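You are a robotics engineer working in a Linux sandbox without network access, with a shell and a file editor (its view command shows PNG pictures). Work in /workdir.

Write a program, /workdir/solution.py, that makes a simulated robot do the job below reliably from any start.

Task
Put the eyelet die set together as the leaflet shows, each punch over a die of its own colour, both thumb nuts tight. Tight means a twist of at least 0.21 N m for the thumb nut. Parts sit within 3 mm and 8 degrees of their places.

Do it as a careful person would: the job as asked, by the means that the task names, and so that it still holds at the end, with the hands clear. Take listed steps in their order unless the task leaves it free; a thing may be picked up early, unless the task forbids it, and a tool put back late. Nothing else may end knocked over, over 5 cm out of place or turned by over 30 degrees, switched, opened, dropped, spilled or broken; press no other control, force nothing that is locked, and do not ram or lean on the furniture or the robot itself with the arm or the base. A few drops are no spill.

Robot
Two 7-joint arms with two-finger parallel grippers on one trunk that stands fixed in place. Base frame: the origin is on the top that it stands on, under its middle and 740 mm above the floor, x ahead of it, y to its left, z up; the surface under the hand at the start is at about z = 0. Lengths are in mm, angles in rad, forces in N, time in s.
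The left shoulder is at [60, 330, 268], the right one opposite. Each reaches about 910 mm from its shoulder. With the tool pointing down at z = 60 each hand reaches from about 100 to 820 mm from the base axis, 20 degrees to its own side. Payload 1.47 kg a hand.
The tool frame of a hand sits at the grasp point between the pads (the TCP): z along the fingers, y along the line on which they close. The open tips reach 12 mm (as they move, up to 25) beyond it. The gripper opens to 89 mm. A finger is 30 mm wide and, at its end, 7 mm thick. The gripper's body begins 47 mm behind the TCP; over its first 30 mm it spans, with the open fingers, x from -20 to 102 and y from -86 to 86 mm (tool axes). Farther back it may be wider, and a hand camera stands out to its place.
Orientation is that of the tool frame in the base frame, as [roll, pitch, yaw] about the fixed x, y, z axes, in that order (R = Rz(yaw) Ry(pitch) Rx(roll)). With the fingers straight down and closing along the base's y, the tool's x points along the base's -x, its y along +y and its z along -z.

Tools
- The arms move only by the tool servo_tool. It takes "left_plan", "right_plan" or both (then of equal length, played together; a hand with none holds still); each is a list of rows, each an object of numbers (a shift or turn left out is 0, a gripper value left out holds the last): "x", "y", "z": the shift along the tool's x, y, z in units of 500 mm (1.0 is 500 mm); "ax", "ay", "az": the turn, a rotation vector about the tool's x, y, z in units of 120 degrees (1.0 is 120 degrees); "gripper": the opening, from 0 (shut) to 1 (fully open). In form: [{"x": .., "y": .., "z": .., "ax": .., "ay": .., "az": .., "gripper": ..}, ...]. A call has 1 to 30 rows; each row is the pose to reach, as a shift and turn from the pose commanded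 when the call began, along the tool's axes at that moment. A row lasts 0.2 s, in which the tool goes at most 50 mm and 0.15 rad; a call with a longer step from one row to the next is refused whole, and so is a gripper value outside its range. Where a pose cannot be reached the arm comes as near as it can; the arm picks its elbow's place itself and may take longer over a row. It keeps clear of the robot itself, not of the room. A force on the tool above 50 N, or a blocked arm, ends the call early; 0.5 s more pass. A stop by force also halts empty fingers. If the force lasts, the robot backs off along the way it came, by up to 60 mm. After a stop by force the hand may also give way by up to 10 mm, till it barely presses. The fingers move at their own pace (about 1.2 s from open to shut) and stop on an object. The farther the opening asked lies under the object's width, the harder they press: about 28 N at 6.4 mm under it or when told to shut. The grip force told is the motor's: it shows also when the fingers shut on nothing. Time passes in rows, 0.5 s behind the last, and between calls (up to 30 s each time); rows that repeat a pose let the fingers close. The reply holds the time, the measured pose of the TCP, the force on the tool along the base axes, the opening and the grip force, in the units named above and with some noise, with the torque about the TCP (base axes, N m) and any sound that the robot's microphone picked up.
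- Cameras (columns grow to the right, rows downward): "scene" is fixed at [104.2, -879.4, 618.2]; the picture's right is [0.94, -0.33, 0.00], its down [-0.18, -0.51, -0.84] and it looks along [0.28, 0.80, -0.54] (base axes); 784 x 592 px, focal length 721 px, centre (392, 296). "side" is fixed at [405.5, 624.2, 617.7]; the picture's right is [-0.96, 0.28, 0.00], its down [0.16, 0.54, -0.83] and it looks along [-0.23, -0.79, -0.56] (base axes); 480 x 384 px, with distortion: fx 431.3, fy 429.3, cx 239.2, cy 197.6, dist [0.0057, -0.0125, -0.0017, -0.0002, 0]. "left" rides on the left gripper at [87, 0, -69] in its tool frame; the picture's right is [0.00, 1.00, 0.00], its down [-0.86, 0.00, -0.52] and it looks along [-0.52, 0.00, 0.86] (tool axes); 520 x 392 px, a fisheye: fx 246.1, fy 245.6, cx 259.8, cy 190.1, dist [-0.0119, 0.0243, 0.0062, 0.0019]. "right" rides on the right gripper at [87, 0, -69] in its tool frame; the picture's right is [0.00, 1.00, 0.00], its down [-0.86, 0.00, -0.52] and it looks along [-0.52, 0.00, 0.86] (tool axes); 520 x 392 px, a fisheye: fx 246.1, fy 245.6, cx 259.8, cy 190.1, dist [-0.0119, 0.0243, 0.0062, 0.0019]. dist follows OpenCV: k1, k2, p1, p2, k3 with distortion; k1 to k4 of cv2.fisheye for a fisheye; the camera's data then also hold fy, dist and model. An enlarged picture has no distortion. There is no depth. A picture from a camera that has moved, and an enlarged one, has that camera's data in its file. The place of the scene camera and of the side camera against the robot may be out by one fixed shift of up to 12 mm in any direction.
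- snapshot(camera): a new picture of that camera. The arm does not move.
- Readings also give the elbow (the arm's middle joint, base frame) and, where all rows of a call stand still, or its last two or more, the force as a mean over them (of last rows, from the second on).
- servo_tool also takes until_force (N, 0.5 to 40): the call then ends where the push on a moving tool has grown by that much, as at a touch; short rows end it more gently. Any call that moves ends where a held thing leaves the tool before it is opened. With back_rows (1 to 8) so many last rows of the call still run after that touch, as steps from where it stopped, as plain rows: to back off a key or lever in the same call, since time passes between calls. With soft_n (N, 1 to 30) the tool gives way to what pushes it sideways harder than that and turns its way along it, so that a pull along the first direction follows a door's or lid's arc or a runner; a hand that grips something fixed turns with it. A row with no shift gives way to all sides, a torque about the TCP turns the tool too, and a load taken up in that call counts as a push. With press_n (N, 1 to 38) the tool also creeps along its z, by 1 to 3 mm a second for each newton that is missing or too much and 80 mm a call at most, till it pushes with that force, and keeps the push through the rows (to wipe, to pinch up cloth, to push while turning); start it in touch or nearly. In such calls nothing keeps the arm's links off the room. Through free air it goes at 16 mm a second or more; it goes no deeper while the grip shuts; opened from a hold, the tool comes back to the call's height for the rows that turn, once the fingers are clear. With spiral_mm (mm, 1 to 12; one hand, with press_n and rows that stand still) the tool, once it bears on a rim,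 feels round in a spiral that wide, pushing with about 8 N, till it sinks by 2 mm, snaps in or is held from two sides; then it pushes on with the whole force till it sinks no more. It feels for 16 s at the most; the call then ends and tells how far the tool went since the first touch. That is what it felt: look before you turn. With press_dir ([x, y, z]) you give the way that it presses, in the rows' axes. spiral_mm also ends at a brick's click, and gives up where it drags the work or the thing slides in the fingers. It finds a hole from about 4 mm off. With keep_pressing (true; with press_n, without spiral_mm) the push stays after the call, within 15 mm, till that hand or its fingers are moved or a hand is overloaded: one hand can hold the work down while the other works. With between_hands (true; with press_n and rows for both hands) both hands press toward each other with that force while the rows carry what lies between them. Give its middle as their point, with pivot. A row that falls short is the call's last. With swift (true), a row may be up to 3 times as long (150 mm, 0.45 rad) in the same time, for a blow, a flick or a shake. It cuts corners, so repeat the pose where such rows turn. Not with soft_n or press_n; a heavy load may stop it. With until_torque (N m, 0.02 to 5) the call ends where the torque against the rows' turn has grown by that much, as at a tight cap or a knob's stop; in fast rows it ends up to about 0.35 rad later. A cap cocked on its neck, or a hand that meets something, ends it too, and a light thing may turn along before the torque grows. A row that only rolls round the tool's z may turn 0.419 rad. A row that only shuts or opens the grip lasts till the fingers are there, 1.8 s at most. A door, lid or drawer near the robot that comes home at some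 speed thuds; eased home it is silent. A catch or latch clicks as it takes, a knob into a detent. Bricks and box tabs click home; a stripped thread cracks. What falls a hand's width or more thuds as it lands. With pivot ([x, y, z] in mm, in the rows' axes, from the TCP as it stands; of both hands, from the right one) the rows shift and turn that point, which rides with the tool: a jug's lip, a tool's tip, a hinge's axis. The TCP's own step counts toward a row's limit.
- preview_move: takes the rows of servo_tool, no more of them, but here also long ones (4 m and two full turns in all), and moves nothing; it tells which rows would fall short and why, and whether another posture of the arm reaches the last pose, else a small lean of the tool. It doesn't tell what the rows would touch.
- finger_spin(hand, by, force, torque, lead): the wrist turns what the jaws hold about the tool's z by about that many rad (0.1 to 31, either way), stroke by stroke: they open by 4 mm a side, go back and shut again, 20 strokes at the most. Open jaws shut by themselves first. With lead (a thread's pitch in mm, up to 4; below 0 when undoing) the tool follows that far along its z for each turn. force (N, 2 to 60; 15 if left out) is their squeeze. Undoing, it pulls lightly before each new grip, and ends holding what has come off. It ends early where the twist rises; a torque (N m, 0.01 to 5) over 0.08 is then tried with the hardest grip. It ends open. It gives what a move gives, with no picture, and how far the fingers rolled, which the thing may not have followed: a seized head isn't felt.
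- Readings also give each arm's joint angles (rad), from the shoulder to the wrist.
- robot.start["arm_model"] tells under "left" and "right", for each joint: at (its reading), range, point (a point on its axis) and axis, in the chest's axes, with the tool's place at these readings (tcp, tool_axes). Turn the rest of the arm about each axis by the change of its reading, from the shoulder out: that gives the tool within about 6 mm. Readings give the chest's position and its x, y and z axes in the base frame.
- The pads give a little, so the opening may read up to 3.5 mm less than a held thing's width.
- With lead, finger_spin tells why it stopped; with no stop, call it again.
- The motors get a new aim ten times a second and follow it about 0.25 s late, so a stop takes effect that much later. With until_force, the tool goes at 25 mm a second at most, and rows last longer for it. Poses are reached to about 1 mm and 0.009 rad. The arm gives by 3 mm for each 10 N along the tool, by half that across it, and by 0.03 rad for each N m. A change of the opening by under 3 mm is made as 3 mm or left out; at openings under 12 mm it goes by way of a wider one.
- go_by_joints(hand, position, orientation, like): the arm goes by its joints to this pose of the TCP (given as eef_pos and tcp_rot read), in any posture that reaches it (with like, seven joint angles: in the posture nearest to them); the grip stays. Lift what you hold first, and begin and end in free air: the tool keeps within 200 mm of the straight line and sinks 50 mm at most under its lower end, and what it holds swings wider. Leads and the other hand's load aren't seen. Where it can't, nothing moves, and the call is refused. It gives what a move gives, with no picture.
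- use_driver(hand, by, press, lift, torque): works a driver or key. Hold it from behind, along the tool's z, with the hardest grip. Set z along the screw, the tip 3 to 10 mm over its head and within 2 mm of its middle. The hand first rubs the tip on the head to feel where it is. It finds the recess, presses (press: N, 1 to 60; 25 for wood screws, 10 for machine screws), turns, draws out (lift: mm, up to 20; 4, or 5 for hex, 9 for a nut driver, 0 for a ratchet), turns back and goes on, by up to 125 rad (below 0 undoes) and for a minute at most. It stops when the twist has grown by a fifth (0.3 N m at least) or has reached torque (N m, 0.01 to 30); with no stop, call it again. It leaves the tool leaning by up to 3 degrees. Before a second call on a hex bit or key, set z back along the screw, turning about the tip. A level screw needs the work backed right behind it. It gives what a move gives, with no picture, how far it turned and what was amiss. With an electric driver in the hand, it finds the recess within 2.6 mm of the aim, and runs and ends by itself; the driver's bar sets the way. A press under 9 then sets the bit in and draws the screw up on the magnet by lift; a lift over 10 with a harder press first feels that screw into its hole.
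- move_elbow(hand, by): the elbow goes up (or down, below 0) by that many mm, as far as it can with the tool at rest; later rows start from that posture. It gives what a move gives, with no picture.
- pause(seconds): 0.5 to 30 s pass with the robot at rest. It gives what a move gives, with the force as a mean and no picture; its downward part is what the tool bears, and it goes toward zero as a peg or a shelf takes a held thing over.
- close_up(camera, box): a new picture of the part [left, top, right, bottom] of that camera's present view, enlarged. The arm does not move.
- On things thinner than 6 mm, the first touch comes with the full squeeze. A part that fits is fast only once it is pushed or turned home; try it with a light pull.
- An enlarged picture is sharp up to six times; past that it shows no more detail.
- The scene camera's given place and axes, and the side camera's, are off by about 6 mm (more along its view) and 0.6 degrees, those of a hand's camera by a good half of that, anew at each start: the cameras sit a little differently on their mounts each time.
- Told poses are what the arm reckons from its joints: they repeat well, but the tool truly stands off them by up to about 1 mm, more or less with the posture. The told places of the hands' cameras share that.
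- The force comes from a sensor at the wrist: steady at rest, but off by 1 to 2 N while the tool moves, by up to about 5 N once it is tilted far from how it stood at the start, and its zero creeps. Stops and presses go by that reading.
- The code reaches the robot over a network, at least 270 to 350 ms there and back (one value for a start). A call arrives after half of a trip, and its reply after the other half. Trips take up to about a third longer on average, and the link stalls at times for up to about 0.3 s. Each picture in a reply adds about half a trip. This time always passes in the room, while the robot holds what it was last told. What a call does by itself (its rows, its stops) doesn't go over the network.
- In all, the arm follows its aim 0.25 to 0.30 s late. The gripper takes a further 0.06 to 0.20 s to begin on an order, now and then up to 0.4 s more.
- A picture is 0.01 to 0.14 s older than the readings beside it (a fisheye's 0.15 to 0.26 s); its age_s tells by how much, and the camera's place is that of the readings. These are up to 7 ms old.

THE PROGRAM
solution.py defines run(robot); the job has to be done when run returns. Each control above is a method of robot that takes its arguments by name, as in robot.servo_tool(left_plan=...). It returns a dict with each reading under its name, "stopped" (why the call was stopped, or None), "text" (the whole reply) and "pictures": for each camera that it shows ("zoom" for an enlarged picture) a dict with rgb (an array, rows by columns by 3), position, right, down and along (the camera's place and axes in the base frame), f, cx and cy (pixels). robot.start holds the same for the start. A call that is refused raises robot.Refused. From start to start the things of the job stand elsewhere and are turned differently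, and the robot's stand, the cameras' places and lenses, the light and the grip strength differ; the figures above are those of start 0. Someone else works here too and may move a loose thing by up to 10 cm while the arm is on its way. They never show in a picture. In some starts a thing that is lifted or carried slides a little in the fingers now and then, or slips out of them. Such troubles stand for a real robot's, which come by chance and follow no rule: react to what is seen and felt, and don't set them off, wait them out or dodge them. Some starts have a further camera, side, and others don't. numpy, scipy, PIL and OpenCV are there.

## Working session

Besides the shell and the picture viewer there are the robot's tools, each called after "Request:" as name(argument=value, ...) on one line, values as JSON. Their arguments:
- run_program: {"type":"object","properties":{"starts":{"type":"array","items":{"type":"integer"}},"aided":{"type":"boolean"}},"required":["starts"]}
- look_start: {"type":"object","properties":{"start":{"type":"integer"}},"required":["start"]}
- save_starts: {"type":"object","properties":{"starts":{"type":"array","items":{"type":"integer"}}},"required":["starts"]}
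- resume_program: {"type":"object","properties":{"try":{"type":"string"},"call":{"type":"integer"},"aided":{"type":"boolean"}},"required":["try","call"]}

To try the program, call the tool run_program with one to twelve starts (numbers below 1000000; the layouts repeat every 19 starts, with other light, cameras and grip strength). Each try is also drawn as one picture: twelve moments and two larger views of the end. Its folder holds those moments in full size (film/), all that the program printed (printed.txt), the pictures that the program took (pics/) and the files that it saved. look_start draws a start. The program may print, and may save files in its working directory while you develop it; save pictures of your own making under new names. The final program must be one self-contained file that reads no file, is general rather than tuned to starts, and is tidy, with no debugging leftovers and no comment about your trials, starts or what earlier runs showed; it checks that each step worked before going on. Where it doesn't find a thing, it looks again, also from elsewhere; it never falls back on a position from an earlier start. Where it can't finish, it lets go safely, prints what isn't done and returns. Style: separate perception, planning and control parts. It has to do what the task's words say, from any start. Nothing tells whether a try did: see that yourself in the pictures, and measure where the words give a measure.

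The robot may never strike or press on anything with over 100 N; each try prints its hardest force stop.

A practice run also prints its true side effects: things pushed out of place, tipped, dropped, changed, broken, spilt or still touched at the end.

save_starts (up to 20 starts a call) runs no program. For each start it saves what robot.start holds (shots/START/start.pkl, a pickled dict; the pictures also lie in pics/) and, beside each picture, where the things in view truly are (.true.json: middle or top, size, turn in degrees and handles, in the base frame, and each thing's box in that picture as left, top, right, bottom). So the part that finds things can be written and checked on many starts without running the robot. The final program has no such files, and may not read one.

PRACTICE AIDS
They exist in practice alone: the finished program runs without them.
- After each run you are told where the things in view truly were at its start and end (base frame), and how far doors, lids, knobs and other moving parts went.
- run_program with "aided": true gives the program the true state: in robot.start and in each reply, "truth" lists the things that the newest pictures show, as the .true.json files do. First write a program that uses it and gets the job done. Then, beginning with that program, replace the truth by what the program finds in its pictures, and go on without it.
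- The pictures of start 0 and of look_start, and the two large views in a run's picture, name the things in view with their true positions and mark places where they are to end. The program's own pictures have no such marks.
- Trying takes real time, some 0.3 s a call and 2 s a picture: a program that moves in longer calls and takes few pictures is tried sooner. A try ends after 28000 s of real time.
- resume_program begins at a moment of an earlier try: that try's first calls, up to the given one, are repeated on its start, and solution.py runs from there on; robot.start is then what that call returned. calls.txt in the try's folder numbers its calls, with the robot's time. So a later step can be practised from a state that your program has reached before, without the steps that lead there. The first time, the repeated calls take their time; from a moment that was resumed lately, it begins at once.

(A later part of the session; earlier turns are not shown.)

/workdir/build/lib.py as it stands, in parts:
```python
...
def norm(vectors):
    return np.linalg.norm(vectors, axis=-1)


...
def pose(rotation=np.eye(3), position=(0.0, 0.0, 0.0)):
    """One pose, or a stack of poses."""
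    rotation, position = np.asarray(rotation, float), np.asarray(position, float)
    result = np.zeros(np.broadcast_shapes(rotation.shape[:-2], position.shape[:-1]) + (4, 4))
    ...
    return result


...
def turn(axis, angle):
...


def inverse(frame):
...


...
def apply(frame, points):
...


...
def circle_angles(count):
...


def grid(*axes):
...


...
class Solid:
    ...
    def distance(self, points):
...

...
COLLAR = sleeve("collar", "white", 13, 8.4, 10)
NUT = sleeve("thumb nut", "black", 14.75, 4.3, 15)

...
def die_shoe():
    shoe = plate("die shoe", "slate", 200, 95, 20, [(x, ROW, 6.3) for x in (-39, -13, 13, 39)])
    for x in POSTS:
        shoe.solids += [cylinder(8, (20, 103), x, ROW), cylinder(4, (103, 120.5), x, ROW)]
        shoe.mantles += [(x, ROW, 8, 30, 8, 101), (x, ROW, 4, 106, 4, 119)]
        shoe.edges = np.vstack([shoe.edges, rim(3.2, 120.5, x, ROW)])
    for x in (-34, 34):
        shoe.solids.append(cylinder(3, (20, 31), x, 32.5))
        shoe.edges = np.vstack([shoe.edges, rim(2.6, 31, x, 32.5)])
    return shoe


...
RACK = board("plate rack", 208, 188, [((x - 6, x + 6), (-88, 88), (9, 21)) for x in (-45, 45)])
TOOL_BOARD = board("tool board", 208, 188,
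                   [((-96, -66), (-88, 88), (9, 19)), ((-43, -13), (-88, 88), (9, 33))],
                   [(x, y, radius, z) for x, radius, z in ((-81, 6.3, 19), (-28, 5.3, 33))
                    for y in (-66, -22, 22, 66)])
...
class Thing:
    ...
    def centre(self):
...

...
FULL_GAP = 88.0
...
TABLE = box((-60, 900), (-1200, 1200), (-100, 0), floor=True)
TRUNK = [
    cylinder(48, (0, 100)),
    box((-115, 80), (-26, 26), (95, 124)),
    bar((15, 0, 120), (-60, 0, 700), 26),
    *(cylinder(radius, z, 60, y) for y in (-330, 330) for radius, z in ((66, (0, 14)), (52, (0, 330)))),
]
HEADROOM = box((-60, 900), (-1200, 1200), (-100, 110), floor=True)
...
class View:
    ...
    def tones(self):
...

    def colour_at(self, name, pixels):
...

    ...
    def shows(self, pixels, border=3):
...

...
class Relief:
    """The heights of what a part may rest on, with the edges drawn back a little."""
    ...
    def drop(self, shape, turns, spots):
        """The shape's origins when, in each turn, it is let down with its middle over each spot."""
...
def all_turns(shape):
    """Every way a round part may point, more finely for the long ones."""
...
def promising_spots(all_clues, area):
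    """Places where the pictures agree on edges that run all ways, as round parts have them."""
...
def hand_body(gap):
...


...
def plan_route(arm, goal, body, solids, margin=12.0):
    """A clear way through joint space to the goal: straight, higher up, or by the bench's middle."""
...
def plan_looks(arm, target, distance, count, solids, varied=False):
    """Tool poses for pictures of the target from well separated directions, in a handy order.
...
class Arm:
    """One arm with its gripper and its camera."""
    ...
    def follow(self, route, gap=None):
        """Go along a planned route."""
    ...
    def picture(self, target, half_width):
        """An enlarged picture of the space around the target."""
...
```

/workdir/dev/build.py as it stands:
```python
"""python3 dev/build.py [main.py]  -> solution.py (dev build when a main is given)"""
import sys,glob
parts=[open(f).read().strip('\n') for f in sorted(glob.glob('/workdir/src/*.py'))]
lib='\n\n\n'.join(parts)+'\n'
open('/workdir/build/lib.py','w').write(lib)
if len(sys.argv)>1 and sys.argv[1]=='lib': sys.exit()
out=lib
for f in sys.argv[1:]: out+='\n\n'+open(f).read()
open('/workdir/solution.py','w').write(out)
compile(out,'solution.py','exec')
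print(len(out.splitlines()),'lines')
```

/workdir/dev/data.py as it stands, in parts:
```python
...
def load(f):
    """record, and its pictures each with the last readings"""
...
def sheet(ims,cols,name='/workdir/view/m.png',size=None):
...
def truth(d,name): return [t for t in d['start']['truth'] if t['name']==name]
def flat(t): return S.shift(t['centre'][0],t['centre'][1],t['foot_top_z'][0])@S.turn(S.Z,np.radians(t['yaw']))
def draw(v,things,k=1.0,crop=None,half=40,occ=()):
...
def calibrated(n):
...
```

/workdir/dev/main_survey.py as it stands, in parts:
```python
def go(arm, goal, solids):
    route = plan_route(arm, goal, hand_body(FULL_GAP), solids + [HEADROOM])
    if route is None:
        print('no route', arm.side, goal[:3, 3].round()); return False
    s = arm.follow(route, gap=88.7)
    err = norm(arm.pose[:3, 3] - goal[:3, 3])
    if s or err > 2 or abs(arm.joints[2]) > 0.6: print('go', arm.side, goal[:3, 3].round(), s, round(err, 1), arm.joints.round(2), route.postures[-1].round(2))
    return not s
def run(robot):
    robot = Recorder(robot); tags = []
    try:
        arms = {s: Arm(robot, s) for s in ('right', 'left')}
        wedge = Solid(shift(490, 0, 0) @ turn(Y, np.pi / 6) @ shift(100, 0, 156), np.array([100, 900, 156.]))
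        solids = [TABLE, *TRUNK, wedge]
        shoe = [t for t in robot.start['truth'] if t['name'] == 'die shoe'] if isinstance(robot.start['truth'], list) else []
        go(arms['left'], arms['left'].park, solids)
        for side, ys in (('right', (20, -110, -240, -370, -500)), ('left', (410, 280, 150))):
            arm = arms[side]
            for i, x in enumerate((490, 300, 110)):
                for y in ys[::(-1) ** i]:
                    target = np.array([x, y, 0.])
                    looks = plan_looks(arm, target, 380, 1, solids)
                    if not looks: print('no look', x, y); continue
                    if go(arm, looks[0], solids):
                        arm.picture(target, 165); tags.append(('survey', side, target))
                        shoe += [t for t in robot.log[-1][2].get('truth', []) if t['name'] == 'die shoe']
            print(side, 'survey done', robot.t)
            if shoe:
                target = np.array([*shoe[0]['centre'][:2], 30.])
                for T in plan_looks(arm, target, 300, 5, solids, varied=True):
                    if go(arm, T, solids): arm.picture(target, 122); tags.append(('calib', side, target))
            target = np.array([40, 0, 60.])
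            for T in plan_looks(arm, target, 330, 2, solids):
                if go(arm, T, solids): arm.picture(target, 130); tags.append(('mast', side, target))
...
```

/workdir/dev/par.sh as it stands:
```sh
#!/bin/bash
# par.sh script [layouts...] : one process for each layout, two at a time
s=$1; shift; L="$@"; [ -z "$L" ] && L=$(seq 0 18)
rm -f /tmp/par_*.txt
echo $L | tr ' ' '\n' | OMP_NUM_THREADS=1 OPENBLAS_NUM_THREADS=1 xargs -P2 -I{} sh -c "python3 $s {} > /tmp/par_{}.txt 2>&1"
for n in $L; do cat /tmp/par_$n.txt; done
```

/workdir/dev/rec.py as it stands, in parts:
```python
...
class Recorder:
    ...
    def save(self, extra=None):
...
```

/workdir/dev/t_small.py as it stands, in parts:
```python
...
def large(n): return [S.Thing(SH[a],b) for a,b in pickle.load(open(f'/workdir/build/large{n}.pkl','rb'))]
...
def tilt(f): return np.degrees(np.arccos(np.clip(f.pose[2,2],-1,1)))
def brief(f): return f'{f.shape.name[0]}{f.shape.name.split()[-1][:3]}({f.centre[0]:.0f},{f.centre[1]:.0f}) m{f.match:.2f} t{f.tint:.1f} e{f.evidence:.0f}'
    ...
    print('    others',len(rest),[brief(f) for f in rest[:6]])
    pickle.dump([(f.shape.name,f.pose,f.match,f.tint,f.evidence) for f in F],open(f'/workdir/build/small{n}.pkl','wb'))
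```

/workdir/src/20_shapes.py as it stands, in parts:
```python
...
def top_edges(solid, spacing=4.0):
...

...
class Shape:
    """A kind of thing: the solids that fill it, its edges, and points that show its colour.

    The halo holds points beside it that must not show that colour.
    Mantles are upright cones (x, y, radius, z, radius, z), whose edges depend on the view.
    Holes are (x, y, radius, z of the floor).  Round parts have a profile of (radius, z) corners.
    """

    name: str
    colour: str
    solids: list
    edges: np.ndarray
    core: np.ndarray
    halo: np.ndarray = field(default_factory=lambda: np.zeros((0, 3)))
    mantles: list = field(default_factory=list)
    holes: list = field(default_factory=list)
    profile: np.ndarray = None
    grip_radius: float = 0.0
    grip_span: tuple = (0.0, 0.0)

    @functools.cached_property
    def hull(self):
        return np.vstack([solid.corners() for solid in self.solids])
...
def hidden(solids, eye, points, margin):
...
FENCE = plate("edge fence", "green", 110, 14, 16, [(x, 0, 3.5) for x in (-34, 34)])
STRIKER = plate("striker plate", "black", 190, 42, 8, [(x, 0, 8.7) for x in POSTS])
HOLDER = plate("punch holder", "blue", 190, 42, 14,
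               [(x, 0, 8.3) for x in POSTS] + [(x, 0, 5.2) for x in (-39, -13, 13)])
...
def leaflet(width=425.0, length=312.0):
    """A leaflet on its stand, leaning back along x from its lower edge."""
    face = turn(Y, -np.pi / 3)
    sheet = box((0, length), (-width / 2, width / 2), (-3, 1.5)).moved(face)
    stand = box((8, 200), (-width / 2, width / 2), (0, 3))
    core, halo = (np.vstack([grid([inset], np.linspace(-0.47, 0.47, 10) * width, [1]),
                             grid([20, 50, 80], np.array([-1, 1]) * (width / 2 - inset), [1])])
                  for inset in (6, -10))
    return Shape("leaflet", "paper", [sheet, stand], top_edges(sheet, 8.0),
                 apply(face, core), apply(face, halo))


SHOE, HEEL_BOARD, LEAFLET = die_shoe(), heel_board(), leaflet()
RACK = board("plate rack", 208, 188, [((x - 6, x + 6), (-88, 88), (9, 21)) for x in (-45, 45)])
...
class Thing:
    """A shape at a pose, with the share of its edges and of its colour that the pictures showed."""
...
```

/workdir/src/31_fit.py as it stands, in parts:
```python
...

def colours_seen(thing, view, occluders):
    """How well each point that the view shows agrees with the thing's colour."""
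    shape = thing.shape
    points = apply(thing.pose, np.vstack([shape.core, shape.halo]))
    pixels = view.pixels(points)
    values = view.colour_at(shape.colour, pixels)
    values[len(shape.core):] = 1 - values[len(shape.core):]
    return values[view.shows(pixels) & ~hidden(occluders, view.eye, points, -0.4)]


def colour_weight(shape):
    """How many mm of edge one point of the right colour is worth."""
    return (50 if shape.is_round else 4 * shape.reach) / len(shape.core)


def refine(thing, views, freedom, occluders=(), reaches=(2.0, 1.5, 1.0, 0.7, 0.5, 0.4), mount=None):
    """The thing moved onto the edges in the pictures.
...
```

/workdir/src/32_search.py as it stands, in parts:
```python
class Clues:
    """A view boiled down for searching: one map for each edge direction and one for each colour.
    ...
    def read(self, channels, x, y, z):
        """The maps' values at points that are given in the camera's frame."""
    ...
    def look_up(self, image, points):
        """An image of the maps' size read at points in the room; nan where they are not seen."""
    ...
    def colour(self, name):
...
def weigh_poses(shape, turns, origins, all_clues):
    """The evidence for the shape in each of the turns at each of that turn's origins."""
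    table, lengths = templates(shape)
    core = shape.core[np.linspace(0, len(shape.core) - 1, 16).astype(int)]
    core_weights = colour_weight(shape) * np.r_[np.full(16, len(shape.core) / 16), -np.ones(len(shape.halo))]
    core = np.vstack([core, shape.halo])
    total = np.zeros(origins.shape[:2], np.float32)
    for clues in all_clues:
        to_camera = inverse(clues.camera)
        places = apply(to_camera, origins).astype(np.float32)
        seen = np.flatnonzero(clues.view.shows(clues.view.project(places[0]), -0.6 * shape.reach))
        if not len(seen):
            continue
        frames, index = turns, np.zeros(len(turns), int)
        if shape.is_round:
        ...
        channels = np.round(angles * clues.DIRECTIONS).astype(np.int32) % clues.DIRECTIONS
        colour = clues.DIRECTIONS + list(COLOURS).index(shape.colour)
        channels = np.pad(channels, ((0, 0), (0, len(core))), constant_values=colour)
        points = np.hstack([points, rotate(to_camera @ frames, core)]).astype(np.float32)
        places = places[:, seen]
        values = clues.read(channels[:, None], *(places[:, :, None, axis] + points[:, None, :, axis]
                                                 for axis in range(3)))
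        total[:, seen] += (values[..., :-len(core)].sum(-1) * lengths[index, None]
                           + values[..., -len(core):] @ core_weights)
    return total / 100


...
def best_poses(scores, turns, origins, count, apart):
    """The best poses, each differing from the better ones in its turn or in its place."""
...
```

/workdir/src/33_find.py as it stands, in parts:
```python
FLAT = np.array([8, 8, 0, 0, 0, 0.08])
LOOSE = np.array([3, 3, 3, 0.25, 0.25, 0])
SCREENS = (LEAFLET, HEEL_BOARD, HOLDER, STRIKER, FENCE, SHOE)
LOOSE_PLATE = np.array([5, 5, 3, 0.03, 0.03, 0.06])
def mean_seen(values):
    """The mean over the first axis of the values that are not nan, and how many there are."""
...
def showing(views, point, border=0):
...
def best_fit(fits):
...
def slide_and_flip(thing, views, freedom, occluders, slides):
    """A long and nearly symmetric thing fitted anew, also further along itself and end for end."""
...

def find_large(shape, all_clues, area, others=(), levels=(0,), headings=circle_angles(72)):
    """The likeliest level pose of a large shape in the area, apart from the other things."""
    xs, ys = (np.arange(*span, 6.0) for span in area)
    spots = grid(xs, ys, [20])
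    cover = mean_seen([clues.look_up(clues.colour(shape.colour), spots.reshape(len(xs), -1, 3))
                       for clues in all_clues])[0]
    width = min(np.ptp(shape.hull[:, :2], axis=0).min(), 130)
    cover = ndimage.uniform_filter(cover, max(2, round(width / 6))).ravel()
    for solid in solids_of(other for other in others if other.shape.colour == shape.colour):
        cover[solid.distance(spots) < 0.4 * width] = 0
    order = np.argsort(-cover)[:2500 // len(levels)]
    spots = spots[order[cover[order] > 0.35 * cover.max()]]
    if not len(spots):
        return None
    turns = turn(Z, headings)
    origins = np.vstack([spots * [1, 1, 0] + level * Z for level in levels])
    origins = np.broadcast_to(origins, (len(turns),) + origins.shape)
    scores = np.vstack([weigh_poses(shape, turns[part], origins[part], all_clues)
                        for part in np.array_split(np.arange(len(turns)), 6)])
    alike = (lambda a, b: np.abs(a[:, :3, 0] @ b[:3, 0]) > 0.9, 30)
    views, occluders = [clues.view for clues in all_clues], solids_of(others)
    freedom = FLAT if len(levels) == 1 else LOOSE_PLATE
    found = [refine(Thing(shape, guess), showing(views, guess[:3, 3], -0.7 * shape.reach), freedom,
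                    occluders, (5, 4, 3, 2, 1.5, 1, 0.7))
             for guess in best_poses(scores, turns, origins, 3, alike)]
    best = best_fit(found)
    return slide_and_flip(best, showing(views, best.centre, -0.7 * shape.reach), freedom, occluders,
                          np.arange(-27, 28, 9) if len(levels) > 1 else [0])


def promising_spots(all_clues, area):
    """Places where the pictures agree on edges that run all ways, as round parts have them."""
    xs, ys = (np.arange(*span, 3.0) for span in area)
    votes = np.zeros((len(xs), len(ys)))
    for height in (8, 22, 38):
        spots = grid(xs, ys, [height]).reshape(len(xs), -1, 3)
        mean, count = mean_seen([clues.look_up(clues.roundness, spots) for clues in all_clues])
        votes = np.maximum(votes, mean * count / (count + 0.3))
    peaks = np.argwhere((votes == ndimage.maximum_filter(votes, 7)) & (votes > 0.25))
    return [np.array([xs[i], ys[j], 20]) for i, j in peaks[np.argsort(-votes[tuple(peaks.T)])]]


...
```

View /workdir/view/m.png

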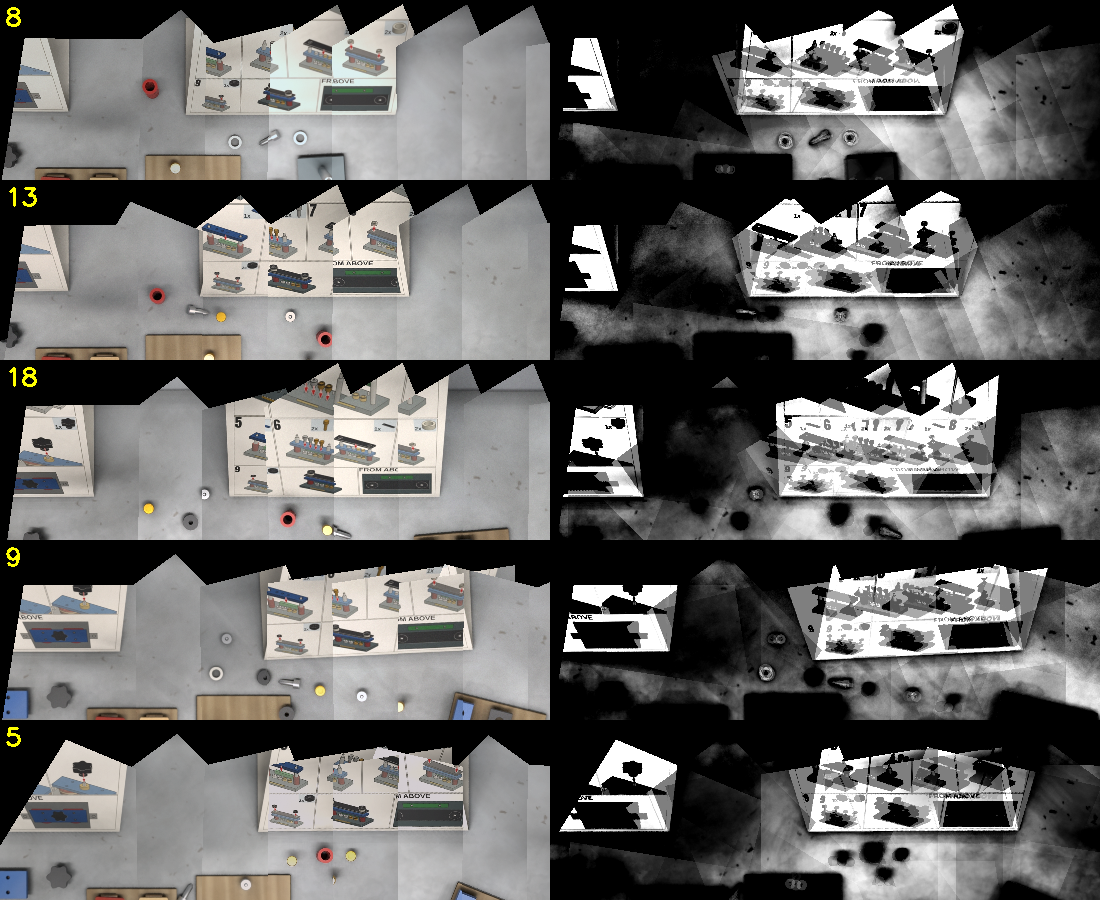

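```bash
cd /workdir; python3 - <<'E'
p='src/20_shapes.py'; s=open(p).read()
s=s.replace('''    The halo holds points beside it that must not show that colour.
''','')
s=s.replace("""    halo: np.ndarray = field(default_factory=lambda: np.zeros((0, 3)))
""","")
old=s[s.index("    core, halo = "):s.index("SHOE, HEEL_BOARD")]
new='''    core = grid([6], np.linspace(-0.48, 0.48, 16) * width, [1])
    return Shape("leaflet", "paper", [sheet, stand], top_edges(sheet, 8.0), apply(face, core))


'''
s=s.replace(old,new)
open(p,'w').write(s)
p='src/31_fit.py'; s=open(p).read()
old=s[s.index("def colours_seen"):s.index("def colour_weight")]
new='''def colours_seen(thing, view, occluders):
    points = apply(thing.pose, thing.shape.core)
    pixels = view.pixels(points)
    seen = view.shows(pixels) & ~hidden(occluders, view.eye, points, -0.4)
    return view.colour_at(thing.shape.colour, pixels[seen])


'''
s=s.replace(old,new)
s=s.replace("(50 if shape.is_round else 4 * shape.reach) / len","(50 if shape.is_round else 300) / len")
open(p,'w').write(s)
p='src/32_search.py'; s=open(p).read()
s=s.replace("""    core_weights = colour_weight(shape) * np.r_[np.full(16, len(shape.core) / 16), -np.ones(len(shape.halo))]
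    core = np.vstack([core, shape.halo])
""","""    core_weight = colour_weight(shape) * len(shape.core) / len(core)
""")
s=s.replace("""values[..., -len(core):] @ core_weights)""","""values[..., -len(core):].sum(-1) * core_weight)""")
open(p,'w').write(s)
p='src/33_find.py'; s=open(p).read()
old=s[s.index("def find_large"):s.index("def promising_spots")]
new='''def best_level_fit(shape, all_clues, origins, headings, freedom, occluders):
    """The best fit of a large shape that lies level at one of the origins and headings."""
    turns = turn(Z, headings)
    origins = np.broadcast_to(origins, (len(turns),) + origins.shape)
    scores = np.vstack([weigh_poses(shape, turns[part], origins[part], all_clues)
                        for part in np.array_split(np.arange(len(turns)), 6)])
    alike = (lambda a, b: np.abs(a[:, :3, 0] @ b[:3, 0]) > 0.9, 30)
    views = [clues.view for clues in all_clues]
    return best_fit(refine(Thing(shape, guess), showing(views, guess[:3, 3], -0.8 * shape.reach) or views,
                           freedom, occluders, (5, 4, 3, 2, 1.5, 1, 0.7))
                    for guess in best_poses(scores, turns, origins, 3, alike))


def find_leaflets(all_clues):
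    """The leaflets that stand at the back of the bench, facing the robot."""
    origins, leaflets = grid(np.arange(BACK, 660, 5.0), np.arange(-700, 800, 5.0), [0]), []
    while len(origins):
        leaflet = best_level_fit(LEAFLET, all_clues, origins, np.radians(np.arange(-6, 7, 1.5)), FLAT, ())
        if leaflet.match < 0.45 or leaflet.evidence < 50:
            break
        leaflets.append(leaflet)
        origins = origins[np.abs(origins[:, 1] - leaflet.pose[1, 3]) > 430]
    return leaflets


def find_large(shape, all_clues, area, others):
    """The likeliest pose of a board, a plate or the shoe in the area, or None."""
    xs, ys = (np.arange(*span, 6.0) for span in area)
    spots = grid(xs, ys, [20])
    cover = mean_seen([clues.look_up(clues.colour(shape.colour), spots.reshape(len(xs), -1, 3))
                       for clues in all_clues])[0]
    width = min(np.ptp(shape.hull[:, :2], axis=0).min(), 130)
    cover = ndimage.uniform_filter(cover, max(2, round(width / 6))).ravel()
    for solid in solids_of(other for other in others if other.shape.colour == shape.colour):
        cover[solid.distance(spots) < 0.4 * width] = 0
    levels, slides, freedom = ((0, 10, 21), range(-27, 28, 9), LOOSE_PLATE) if shape in PLATES else (
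        [0], [0], FLAT)
    order = np.argsort(-cover)[:2500 // len(levels)]
    spots = spots[order[cover[order] > max(0.35 * cover.max(), 0.1)]]
    if not len(spots):
        return None
    origins = np.vstack([spots * [1, 1, 0] + level * Z for level in levels])
    best = best_level_fit(shape, all_clues, origins, circle_angles(72), freedom, solids_of(others))
    views = showing([clues.view for clues in all_clues], best.centre, -shape.reach)
    return slide_and_flip(best, views, freedom, solids_of(others), slides) if views else None


'''
s=s.replace(old,new)
s=s.replace("SCREENS = (LEAFLET, HEEL_BOARD, HOLDER, STRIKER, FENCE, SHOE)","PLATES = (HOLDER, STRIKER, FENCE)\nSCREENS = (LEAFLET, HEEL_BOARD, SHOE, *PLATES)\nBACK = 460")
open(p,'w').write(s)
E
cat > dev/t_large.py <<'E'
from data import *
import time
AREA=((20,640),(-660,480)); out={}
for n in map(int,sys.argv[1:]):
    d,V=calibrated(n); V=[v for v in V if v.tag=='survey']; t0=time.time()
    C=[S.Clues(v,3,screens=S.TRUNK) for v in V]; t1=time.time(); row=[]
    things=S.find_leaflets(C); t2=time.time()
    for sh in (S.SHOE,S.TOOL_BOARD,S.HEEL_BOARD,*S.PLATES,S.RACK): things.append(S.find_large(sh,C,AREA,things))
    for t in things:
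        tr=truth(d,t.shape.name); e=S.inverse(flat(tr[0]))@t.pose if tr else t.pose
        if t.shape is S.LEAFLET or (tr and S.norm(e[:3,3])>3.5) or t.match<.42 or (t.shape in (S.SHOE,S.HOLDER) and e[0,0]<0):
            row.append(f"{t.shape.name[:5]} {t.match:.2f}/{t.tint:.2f}/{t.evidence:.0f} {e[0,3]:.0f},{e[1,3]:.0f},{e[2,3]:.0f},{np.degrees(np.arctan2(e[1,0],e[0,0])):.0f}")
    print(n,f'{t2-t1:.1f}s {time.time()-t2:.1f}s',' | '.join(row),flush=True)
    out[n]=[(t.shape.name,t.pose) for t in things]
    pickle.dump(out[n],open(f'/workdir/build/large{n}.pkl','wb'))
E
python3 dev/build.py lib; cd dev; ./par.sh t_large.py
```

```text
0 1.5s 16.7s leafl 0.69/1.00/1278 534,-169,0,1 | leafl 0.67/0.60/291 536,544,0,-0
1 1.5s 17.1s leafl 0.73/0.97/1163 519,-207,0,-1 | leafl 0.85/0.89/685 537,500,0,-0
2 1.6s 17.0s leafl 0.79/1.00/1881 480,-174,0,3 | leafl 0.75/0.93/625 486,542,0,-0
3 1.6s 16.5s leafl 0.75/0.99/1606 486,-198,0,-0 | leafl 0.82/0.94/883 487,501,0,0
4 1.4s 17.6s leafl 0.81/0.98/1386 536,-63,0,-0 | leafl 0.81/0.65/286 538,594,0,-0
5 1.4s 18.0s leafl 0.72/0.85/947 539,-110,0,0 | leafl 0.89/0.59/326 537,593,0,0 | plate 0.42/0.89/762 302,-345,0,159
6 1.2s 15.2s leafl 0.68/0.82/818 532,-196,0,0 | leafl 0.87/0.54/540 537,501,0,-0
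7 1.3s 17.1s leafl 0.67/0.99/1002 532,-85,0,-1 | leafl 0.87/0.59/314 536,600,0,0
8 1.6s 17.7s leafl 0.75/0.83/1213 531,36,0,0 | leafl 0.93/0.53/192 538,694,0,-0
9 1.4s 16.2s leafl 0.65/1.00/1089 530,-119,0,3 | leafl 0.94/0.98/460 537,592,0,0
10 1.3s 14.0s leafl 0.64/0.94/906 529,-228,0,2 | leafl 0.71/0.46/353 537,493,0,-0
11 1.5s 16.6s leafl 0.82/0.99/1438 533,-22,0,-0 | leafl 0.84/0.85/269 538,642,0,-0
12 1.3s 16.3s leafl 0.85/1.00/1340 529,-118,0,2 | leafl 0.85/0.89/378 536,593,0,0
13 1.3s 16.7s leafl 0.60/0.98/957 530,12,0,-1 | leafl 0.82/0.83/130 533,702,0,1
14 1.4s 15.8s leafl 0.78/0.85/1056 537,-199,0,-0 | leafl 0.63/0.75/397 538,493,0,-1
15 1.2s 13.5s leafl 0.79/1.00/1211 537,-199,0,0 | leafl 0.82/0.63/527 537,493,0,-0
16 1.3s 15.8s leafl 0.71/0.93/1029 516,-179,0,-0 | leafl 0.78/0.93/475 536,552,0,-0
17 1.3s 14.5s leafl 0.84/0.97/1275 536,-87,0,-1 | leafl 0.87/0.76/348 537,601,0,0
18 1.3s 16.2s leafl 0.56/0.98/1104 487,-47,0,-0 | leafl 0.93/1.00/476 486,643,0,0
```

```bash
cd /workdir/dev; ./par.sh t_small.py | cut -c1-260
```

```text
0 41s weakest ['edie(266,-112) m0.49 t0.6 e108', 'edie(333,-168) m0.51 t0.6 e124']
    BAD hook punch[290.0, -11.0, 31.0] tilt0 -> hdie(299,-51) m0.57 t0.9 e247 tilt 2 d45
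    others 11 ['tnut(203,-185) m0.63 t1.0 e440', 'tnut(571,86) m0.50 t1.0 e240', 'ccol(338,461) m0.50 t1.0 e62', 'ccol(309,461) m0.56 t1.0 e41', 'ccol(238,488) m0.44 t0.4 e34', 'tnut(455,-385) m0.47 t0.9 e32']
1 42s weakest ['edie(105,-20) m0.54 t0.6 e106', 'edie(80,27) m0.55 t0.6 e107']
    BAD eyelet punch[368.0, 31.0, 16.0] tilt81 -> ccol(368,37) m0.36 t0.7 e61 tilt 92 d10
    others 16 ['tnut(417,-110) m0.53 t1.0 e332', 'tnut(468,-124) m0.53 t1.0 e251', 'ccol(334,413) m0.44 t0.8 e84', 'ccol(547,284) m0.49 t1.0 e70', 'ccol(323,393) m0.51 t0.8 e58', 'hdie(243,439) m0.33 t0.9 e50']
2 37s weakest ['epun(160,-28) m0.46 t0.6 e81', 'edie(474,81) m0.55 t0.6 e106']
    BAD eyelet die[114.0, 164.0, 13.0] tilt0 -> edie(114,164) m0.52 t0.6 e101 tilt 170 d2
    others 10 ['tnut(335,-43) m0.57 t1.0 e372', 'tnut(352,-150) m0.61 t1.0 e334', 'ccol(273,461) m0.41 t0.8 e72', 'hdie(193,487) m0.34 t0.9 e61', 'epun(294,479) m0.47 t0.6 e45', 'tnut(413,447) m0.30 t1.0 e33']
3 41s weakest ['epun(166,5) m0.44 t0.6 e98', 'edie(395,-168) m0.46 t0.6 e117']
    others 17 ['tnut(170,-248) m0.59 t1.0 e401', 'tnut(390,-118) m0.55 t0.8 e288', 'ccol(499,283) m0.41 t0.8 e89', 'ccol(287,411) m0.43 t0.8 e71', 'ccol(317,418) m0.44 t1.0 e64', 'ccol(218,488) m0.42 t0.7 e62']
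4 37s weakest ['hpun(65,72) m0.53 t1.0 e95', 'hpun(420,56) m0.52 t0.5 e113']
    others 9 ['tnut(358,87) m0.68 t1.0 e440', 'tnut(497,151) m0.59 t1.0 e305', 'ccol(117,-610) m0.41 t0.9 e54', 'ccol(318,493) m0.41 t0.9 e33', 'tnut(455,485) m0.26 t1.0 e23', 'epun(532,407) m0.48 t0.6 e20']
5 35s weakest ['epun(414,249) m0.42 t0.6 e99', 'hpun(443,-49) m0.47 t0.6 e126']
    BAD eyelet die[352.0, 117.0, 22.0] tilt0 -> edie(353,118) m0.46 t0.6 e121 tilt 175 d5
    others 11 ['tnut(373,-111) m0.50 t1.0 e350', 'tnut(317,-140) m0.55 t1.0 e275', 'tnut(372,-397) m0.45 t0.9 e72', 'tnut(454,485) m0.30 t1.0 e35', 'ccol(323,492) m0.54 t0.9 e35', 'tnut(425,-311) m0.62 t0.1 e33']
6 39s weakest ['edie(483,-192) m0.52 t0.6 e64', 'edie(488,-113) m0.50 t0.6 e92']
    others 14 ['tnut(179,28) m0.53 t1.0 e390', 'tnut(449,-71) m0.48 t1.0 e277', 'ccol(335,412) m0.45 t1.0 e111', 'ccol(320,393) m0.42 t0.8 e91', 'ccol(547,285) m0.53 t1.0 e84', 'ccol(337,470) m0.43 t1.0 e48']
7 29s weakest ['edie(416,93) m0.44 t0.6 e78', 'epun(243,-19) m0.45 t0.6 e106']
    BAD eyelet punch[455.0, 142.0, 12.0] tilt61 -> edie(416,93) m0.44 t0.6 e78 tilt 14 d64
    others 10 ['tnut(212,-139) m0.50 t1.0 e345', 'tnut(490,3) m0.56 t1.0 e211', 'tnut(454,484) m0.28 t1.0 e32', 'edie(319,489) m0.45 t0.6 e31', 'epun(524,406) m0.49 t0.6 e26', 'ccol(456,51) m0.24 t0.9 e18']
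8 35s weakest ['hpun(197,-59) m0.49 t0.5 e91', 'edie(177,354) m0.50 t0.6 e145']
    BAD hook punch[265.0, 66.0, 22.0] tilt0 -> epun(264,66) m0.64 t0.5 e75 tilt 1 d1
    others 11 ['tnut(187,30) m0.59 t1.0 e478', 'tnut(129,224) m0.62 t1.0 e338', 'tnut(603,-617) m0.62 t1.0 e52', 'tnut(449,-653) m0.55 t0.9 e45', 'tnut(549,-596) m0.41 t1.0 e31', 'hdie(485,-613) m0.40 t1.0 e30']
9 35s weakest ['epun(476,40) m0.49 t0.6 e86', 'epun(205,181) m0.45 t0.6 e86']
    others 9 ['tnut(417,43) m0.55 t1.0 e334', 'tnut(483,91) m0.55 t1.0 e218', 'ccol(318,492) m0.42 t0.9 e38', 'ccol(128,-625) m0.37 t0.7 e25', 'tnut(455,485) m0.25 t1.0 e21', 'ccol(324,-572) m0.13 t1.0 e5']
10 42s weakest ['edie(218,-105) m0.49 t0.6 e109', 'epun(200,66) m0.54 t0.6 e138']
    BAD eyelet die[349.0, 141.0, 13.0] tilt0 -> edie(350,143) m0.45 t0.6 e85 tilt 21 d3
    others 14 ['tnut(399,85) m0.58 t1.0 e328', 'tnut(437,35) m0.70 t1.0 e301', 'ccol(337,413) m0.43 t0.9 e95', 'ccol(268,419) m0.38 t0.8 e62', 'edie(320,394) m0.52 t0.6 e51', 'hdie(240,441) m0.34 t0.9 e51']
11 37s weakest ['edie(356,147) m0.49 t0.6 e112', 'epun(453,303) m0.50 t0.6 e113']
    BAD hook punch[191.0, 290.0, 22.0] tilt0 -> hpun(217,272) m0.56 t1.0 e355 tilt 85 d35
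    others 4 ['tnut(490,137) m0.60 t1.0 e311', 'tnut(486,-92) m0.59 t1.0 e306', 'tnut(580,-653) m0.67 t1.0 e57', 'tnut(483,-637) m0.58 t0.8 e56']
12 37s weakest ['epun(213,135) m0.48 t0.6 e133', 'hpun(521,251) m0.56 t0.9 e146']
    BAD eyelet die[103.0, -8.0, 13.0] tilt0 -> edie(102,-9) m0.57 t0.6 e116 tilt 176 d4
    others 11 ['tnut(437,-25) m0.58 t1.0 e396', 'tnut(76,75) m0.69 t1.0 e186', 'ccol(311,492) m0.47 t0.6 e32', 'tnut(438,-365) m0.42 t0.9 e30', 'tnut(455,484) m0.27 t1.0 e27', 'epun(527,405) m0.48 t0.6 e23']
13 34s weakest ['epun(495,222) m0.52 t0.6 e89', 'edie(486,37) m0.48 t0.6 e105']
    others 10 ['tnut(215,79) m0.63 t1.0 e427', 'tnut(362,81) m0.56 t0.9 e357', 'tnut(602,-605) m0.53 t0.8 e41', 'hpun(475,-612) m0.40 t1.0 e31', 'hdie(468,-639) m0.35 t1.0 e25', 'hpun(529,-657) m0.42 t0.9 e23']
14 35s weakest ['epun(283,146) m0.47 t0.6 e90', 'edie(230,-45) m0.52 t0.6 e127']
    BAD eyelet die[551.0, 76.0, 13.0] tilt0 -> ccol(554,76) m0.54 t0.5 e87 tilt 8 d9
    others 10 ['tnut(359,-257) m0.57 t1.0 e437', 'tnut(433,-269) m0.55 t0.9 e271', 'ccol(335,413) m0.39 t0.9 e74', 'ccol(268,420) m0.36 t0.8 e55', 'ccol(267,489) m0.47 t0.6 e52', 'ccol(323,394) m0.40 t0.8 e42']
15 35s weakest ['epun(295,146) m0.50 t0.6 e76', 'edie(452,-104) m0.45 t0.6 e107']
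    others 10 ['tnut(380,-285) m0.58 t1.0 e311', 'tnut(111,163) m0.67 t1.0 e273', 'ccol(336,470) m0.45 t1.0 e59', 'ccol(337,413) m0.38 t0.8 e58', 'edie(316,393) m0.51 t0.6 e50', 'hdie(240,441) m0.32 t0.9 e47']
16 36s weakest ['edie(318,-54) m0.52 t0.6 e94', 'epun(157,24) m0.46 t0.6 e111']
    BAD eyelet punch[284.0, 68.0, 16.0] tilt81 -> epun(285,64) m0.50 t0.5 e63 tilt 60 d5
    others 12 ['tnut(160,-89) m0.62 t1.0 e312', 'tnut(436,-141) m0.55 t1.0 e279', 'ccol(336,461) m0.57 t1.0 e78', 'edie(315,444) m0.45 t0.6 e55', 'hdie(242,489) m0.33 t1.0 e38', 'ccol(268,469) m0.31 t0.8 e29']
17 35s weakest ['edie(499,116) m0.54 t0.6 e112', 'edie(196,-18) m0.52 t0.6 e162']
    BAD collar[130.0, -21.0, 5.0] tilt0 -> ccol(130,-21) m0.81 t1.0 e332 tilt 4 d8
    others 9 ['tnut(458,-233) m0.58 t1.0 e458', 'tnut(160,-113) m0.64 t1.0 e360', 'tnut(454,485) m0.30 t1.0 e39', 'edie(315,493) m0.47 t0.6 e36', 'ccol(456,49) m0.20 t1.0 e27', 'tnut(479,-393) m0.31 t0.9 e21']
18 35s weakest ['epun(415,-66) m0.47 t0.6 e107', 'edie(347,308) m0.53 t0.6 e139']
    BAD eyelet die[489.0, 207.0, 13.0] tilt0 -> edie(494,207) m0.49 t0.6 e81 tilt 24 d5
    BAD collar[171.0, 195.0, 10.0] tilt27 -> ccol(169,194) m0.57 t0.9 e360 tilt 7 d3
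    others 11 ['tnut(436,240) m0.54 t1.0 e377', 'tnut(371,18) m0.50 t1.0 e331', 'tnut(529,-651) m0.50 t1.0 e43', 'hpun(428,-660) m0.33 t1.0 e42', 'tnut(453,-635) m0.46 t0.7 e30', 'tnut(225,-332) m0.38 t0.8 e23']
```

```bash
cd /workdir/dev; cat > /tmp/v.py <<'E'
import sys; sys.path.insert(0,'/workdir/dev')
from t_small import *
ims=[]
for n,c in [(0,(290,-11,45)),(8,(265,66,36)),(11,(191,290,36)),(1,(368,31,16)),(7,(455,142,12)),(14,(551,76,13)),(16,(284,68,16)),(17,(130,-21,5))]:
    d,V=calibrated(n); c=np.array(c,float); vs=[v for v in S.showing([v for v in V if v.tag=='survey'],c,5)][:4]
    for v in vs:
        ims.append(draw(v,[],k=190,crop=c,half=40))
        if c[2]>30:
            u=v.pixels(c+[0,0,8]).round().astype(int); print(n,v.image[u[1],u[0]],v.tones[u[1],u[0]],v.lens.grey)
    ims+= [np.zeros_like(ims[0])]*(4-len(vs))
sheet(ims,8)
E
python3 /tmp/v.py
```

```text
0 [230 232 186] [62.41  0.14  1.79] [130. 131. 122.]
0 [244 248 207] [64.7   0.11  1.9 ] [130. 131. 122.]
8 [255 255 241] [180.28   0.08   1.6 ] [173. 159. 150.]
8 [255 252 237] [85.35  0.04  1.45] [178. 174. 170.]
11 [240 193  53] [43.67  0.78  1.67] [144. 147. 146.]
11 [244 206  70] [45.49  0.72  1.7 ] [144. 147. 146.]
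11 [255 236  83] [51.93  0.68  1.77] [144. 147. 146.]
11 [254 255 152] [57.12  0.41  1.77] [144. 147. 146.]
```

View /workdir/view/m.png

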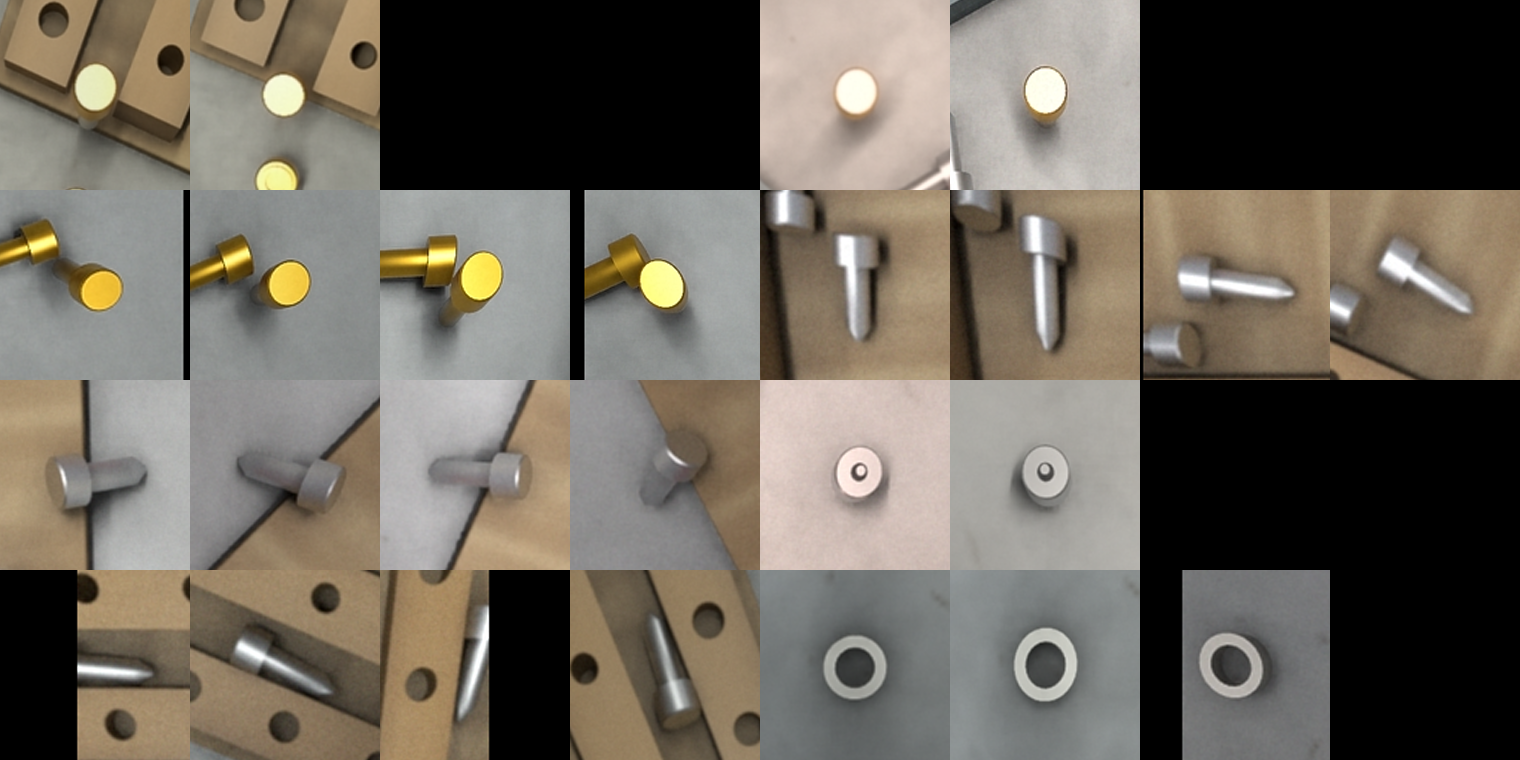

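```bash
cd /workdir/dev; cat > /tmp/v.py <<'E'
import sys; sys.path.insert(0,'/workdir/dev')
from t_small import *
ims=[]
for n,c,sh in [(11,(191,290,22),S.HOOK_PUNCH),(1,(368,31,16),S.EYELET_PUNCH),(7,(455,142,12),S.EYELET_PUNCH),(14,(551,76,13),S.EYELET_DIE),(16,(284,68,16),S.EYELET_PUNCH),(2,(160,-28,7),S.EYELET_PUNCH)]:
    d,V=calibrated(n); L=large(n); c=np.array(c,float); vs=[v for v in S.showing([v for v in V if v.tag=='survey'],c,5)][:4]
    C=[S.Clues(v,1,L,S.TRUNK) for v in vs]; rel=S.Relief(L); turns=S.all_turns(sh); spots=c+S.grid(*[np.arange(-5,6,2.5)]*2,[0])
    o=rel.drop(sh,turns,spots); sc=S.weigh_poses(sh,turns,o,C); P=S.best_poses(sc,turns,o,3,(lambda a,b:a[:,:3,2]@b[:3,2]>.75,99))
    F=[S.refine(S.Thing(sh,p),vs,S.LOOSE,S.solids_of(L),np.geomspace(1.8,1,5)) for p in P]
    print(n,round(sc.max()),[(brief(f),round(tilt(f)),round(f.centre[2])) for f in F])
    sp=S.promising_spots(C,((c[0]-40,c[0]+40),(c[1]-40,c[1]+40))); print('   spots',[s[:2] for s in sp])
    for v in vs: ims.append(draw(v,[S.best_fit(F)],k=190*2,crop=c,half=33))
    ims+= [np.zeros_like(ims[0])]*(4-len(vs))
sheet(ims[4:12]+ims[16:20],4)
E
python3 /tmp/v.py
```

```text
11 116 [('hpun(192,290) m0.58 t0.9 e219', 1, 22), ('hpun(192,285) m0.26 t0.7 e-13', 178, 23), ('hpun(196,285) m0.26 t0.8 e-12', 123, 18)]
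   spots [array([202., 283.])]
1 13 [('epun(371,29) m0.44 t0.5 e55', 77, 18), ('epun(368,27) m0.29 t0.5 e-40', 118, 28), ('epun(369,33) m0.25 t0.5 e-63', 94, 17)]
   spots [array([346.,  54.]), array([373.,  48.]), array([367.,  12.]), array([340.,  -9.])]
7 -17 [('epun(455,142) m0.46 t0.5 e83', 62, 12), ('epun(452,140) m0.28 t0.5 e-30', 146, 32), ('epun(449,139) m0.28 t0.5 e-38', 20, 21)]
   spots [array([454., 144.]), array([415., 102.])]
14 36 [('edie(551,76) m0.61 t0.6 e97', 4, 15), ('edie(554,78) m0.52 t0.6 e65', 177, 11), ('edie(551,76) m0.37 t0.6 e17', 55, 11)]
   spots [array([553.,  75.]), array([511., 114.])]
16 10 [('epun(285,64) m0.50 t0.5 e63', 60, 20), ('epun(285,65) m0.46 t0.5 e47', 103, 22), ('epun(287,74) m0.35 t0.5 e-5', 149, 32)]
   spots [array([286.,  85.]), array([283.,  49.]), array([265.,  61.])]
2 7 [('epun(160,-28) m0.47 t0.6 e88', 80, 7), ('epun(165,-32) m0.35 t0.6 e18', 119, 18), ('epun(159,-31) m0.27 t0.6 e-20', 23, 19)]
   spots [array([177., -35.]), array([144., -26.])]
```

View /workdir/view/m.png

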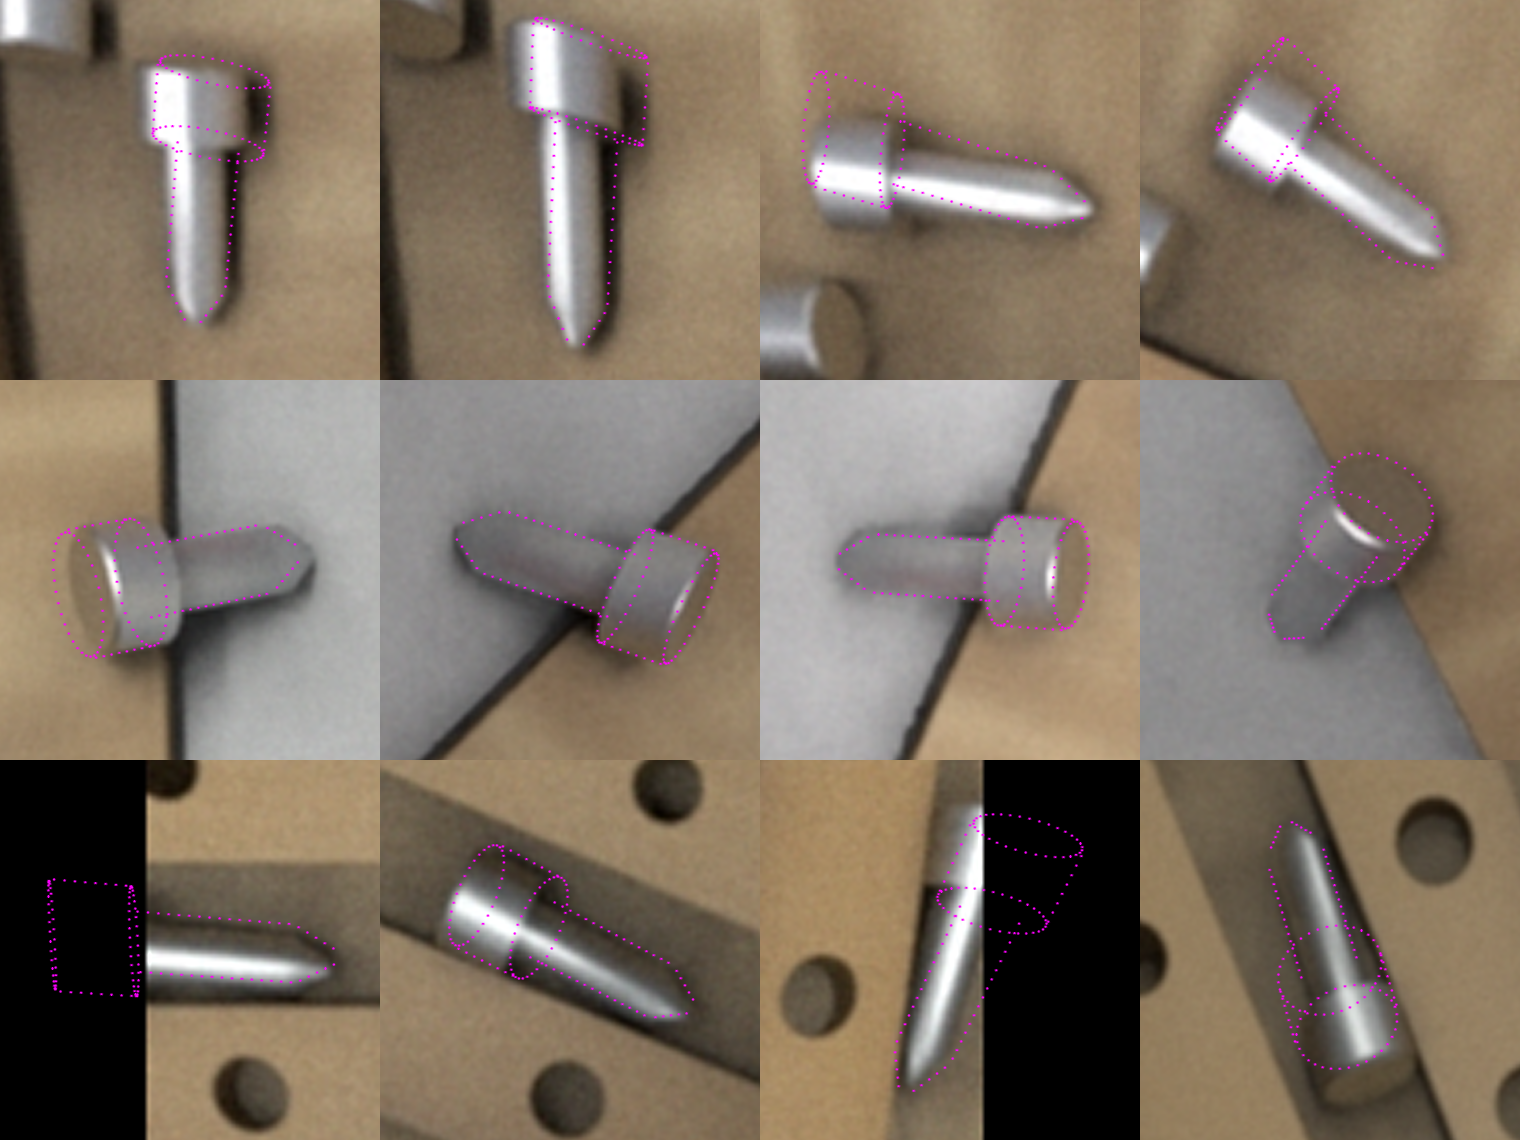

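```bash
cd /workdir; python3 - <<'E'
import sys,pickle; sys.path.insert(0,'dev')
from t_small import *
D={}
for n in range(19):
    d=load(n); key=tuple(truth(d,'die shoe')[0]['centre'][:2])
    sm=pickle.load(open(f'build/small{n}.pkl','rb'))
    nuts=[S.apply(p,S.NUT.middle).round().tolist() for a,p,m,t,e in sm if a=='thumb nut'][:2]
    D[key]=([(a,b.round(4).tolist()) for a,b in pickle.load(open(f'build/large{n}.pkl','rb'))],nuts)
open('dev/main_close.py','w').write('LAYOUTS='+repr(D)+'''
def go(arm, goal, solids):
    route = plan_route(arm, goal, hand_body(FULL_GAP), solids + [HEADROOM])
    if route is None:
        print('no route', arm.side, goal[:3, 3].round()); return False
    s = arm.follow(route, gap=88.7)
    err = norm(arm.pose[:3, 3] - goal[:3, 3])
    if s or err > 3: print('go', arm.side, goal[:3, 3].round(), s, round(err, 1), arm.joints.round(2), route.postures[-1].round(2))
    return not s
def run(robot):
    robot = Recorder(robot); tags = []
    try:
        arms = {s: Arm(robot, s) for s in ('right', 'left')}
        SH = {s.name: s for s in (LEAFLET, SHOE, TOOL_BOARD, HEEL_BOARD, RACK, *PLATES)}
        tr = robot.start['truth']
        large, nuts = LAYOUTS[tuple([t for t in tr if t['name'] == 'die shoe'][0]['centre'][:2])]
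        solids = [TABLE, *TRUNK] + solids_of([Thing(SH[a], np.array(b)) for a, b in large])
        targets = [np.array(t['centre']) for t in tr if t['name'] not in SH] + [np.array(c) for c in nuts]
        go(arms['left'], arms['left'].park, solids)
        for side in ('right', 'left'):
            arm = arms[side]
            for target in sorted([t for t in targets if (t[1] > 70) == (side == 'left')], key=lambda t: t[0]):
                looks = plan_looks(arm, target, 240, 3, solids)
                if len(looks) < 3: print('looks', len(looks), target)
                for T in looks:
                    if go(arm, T, solids): arm.picture(target, 85); tags.append(('close', side, target))
            go(arm, arm.park, solids)
        print('done', robot.t)
    except Exception:
        traceback.print_exc(file=__import__('sys').stdout)
    finally:
        robot.save(tags)
''')
E
python3 dev/build.py dev/rec.py dev/main_close.py
```

```text
1283 lines
```

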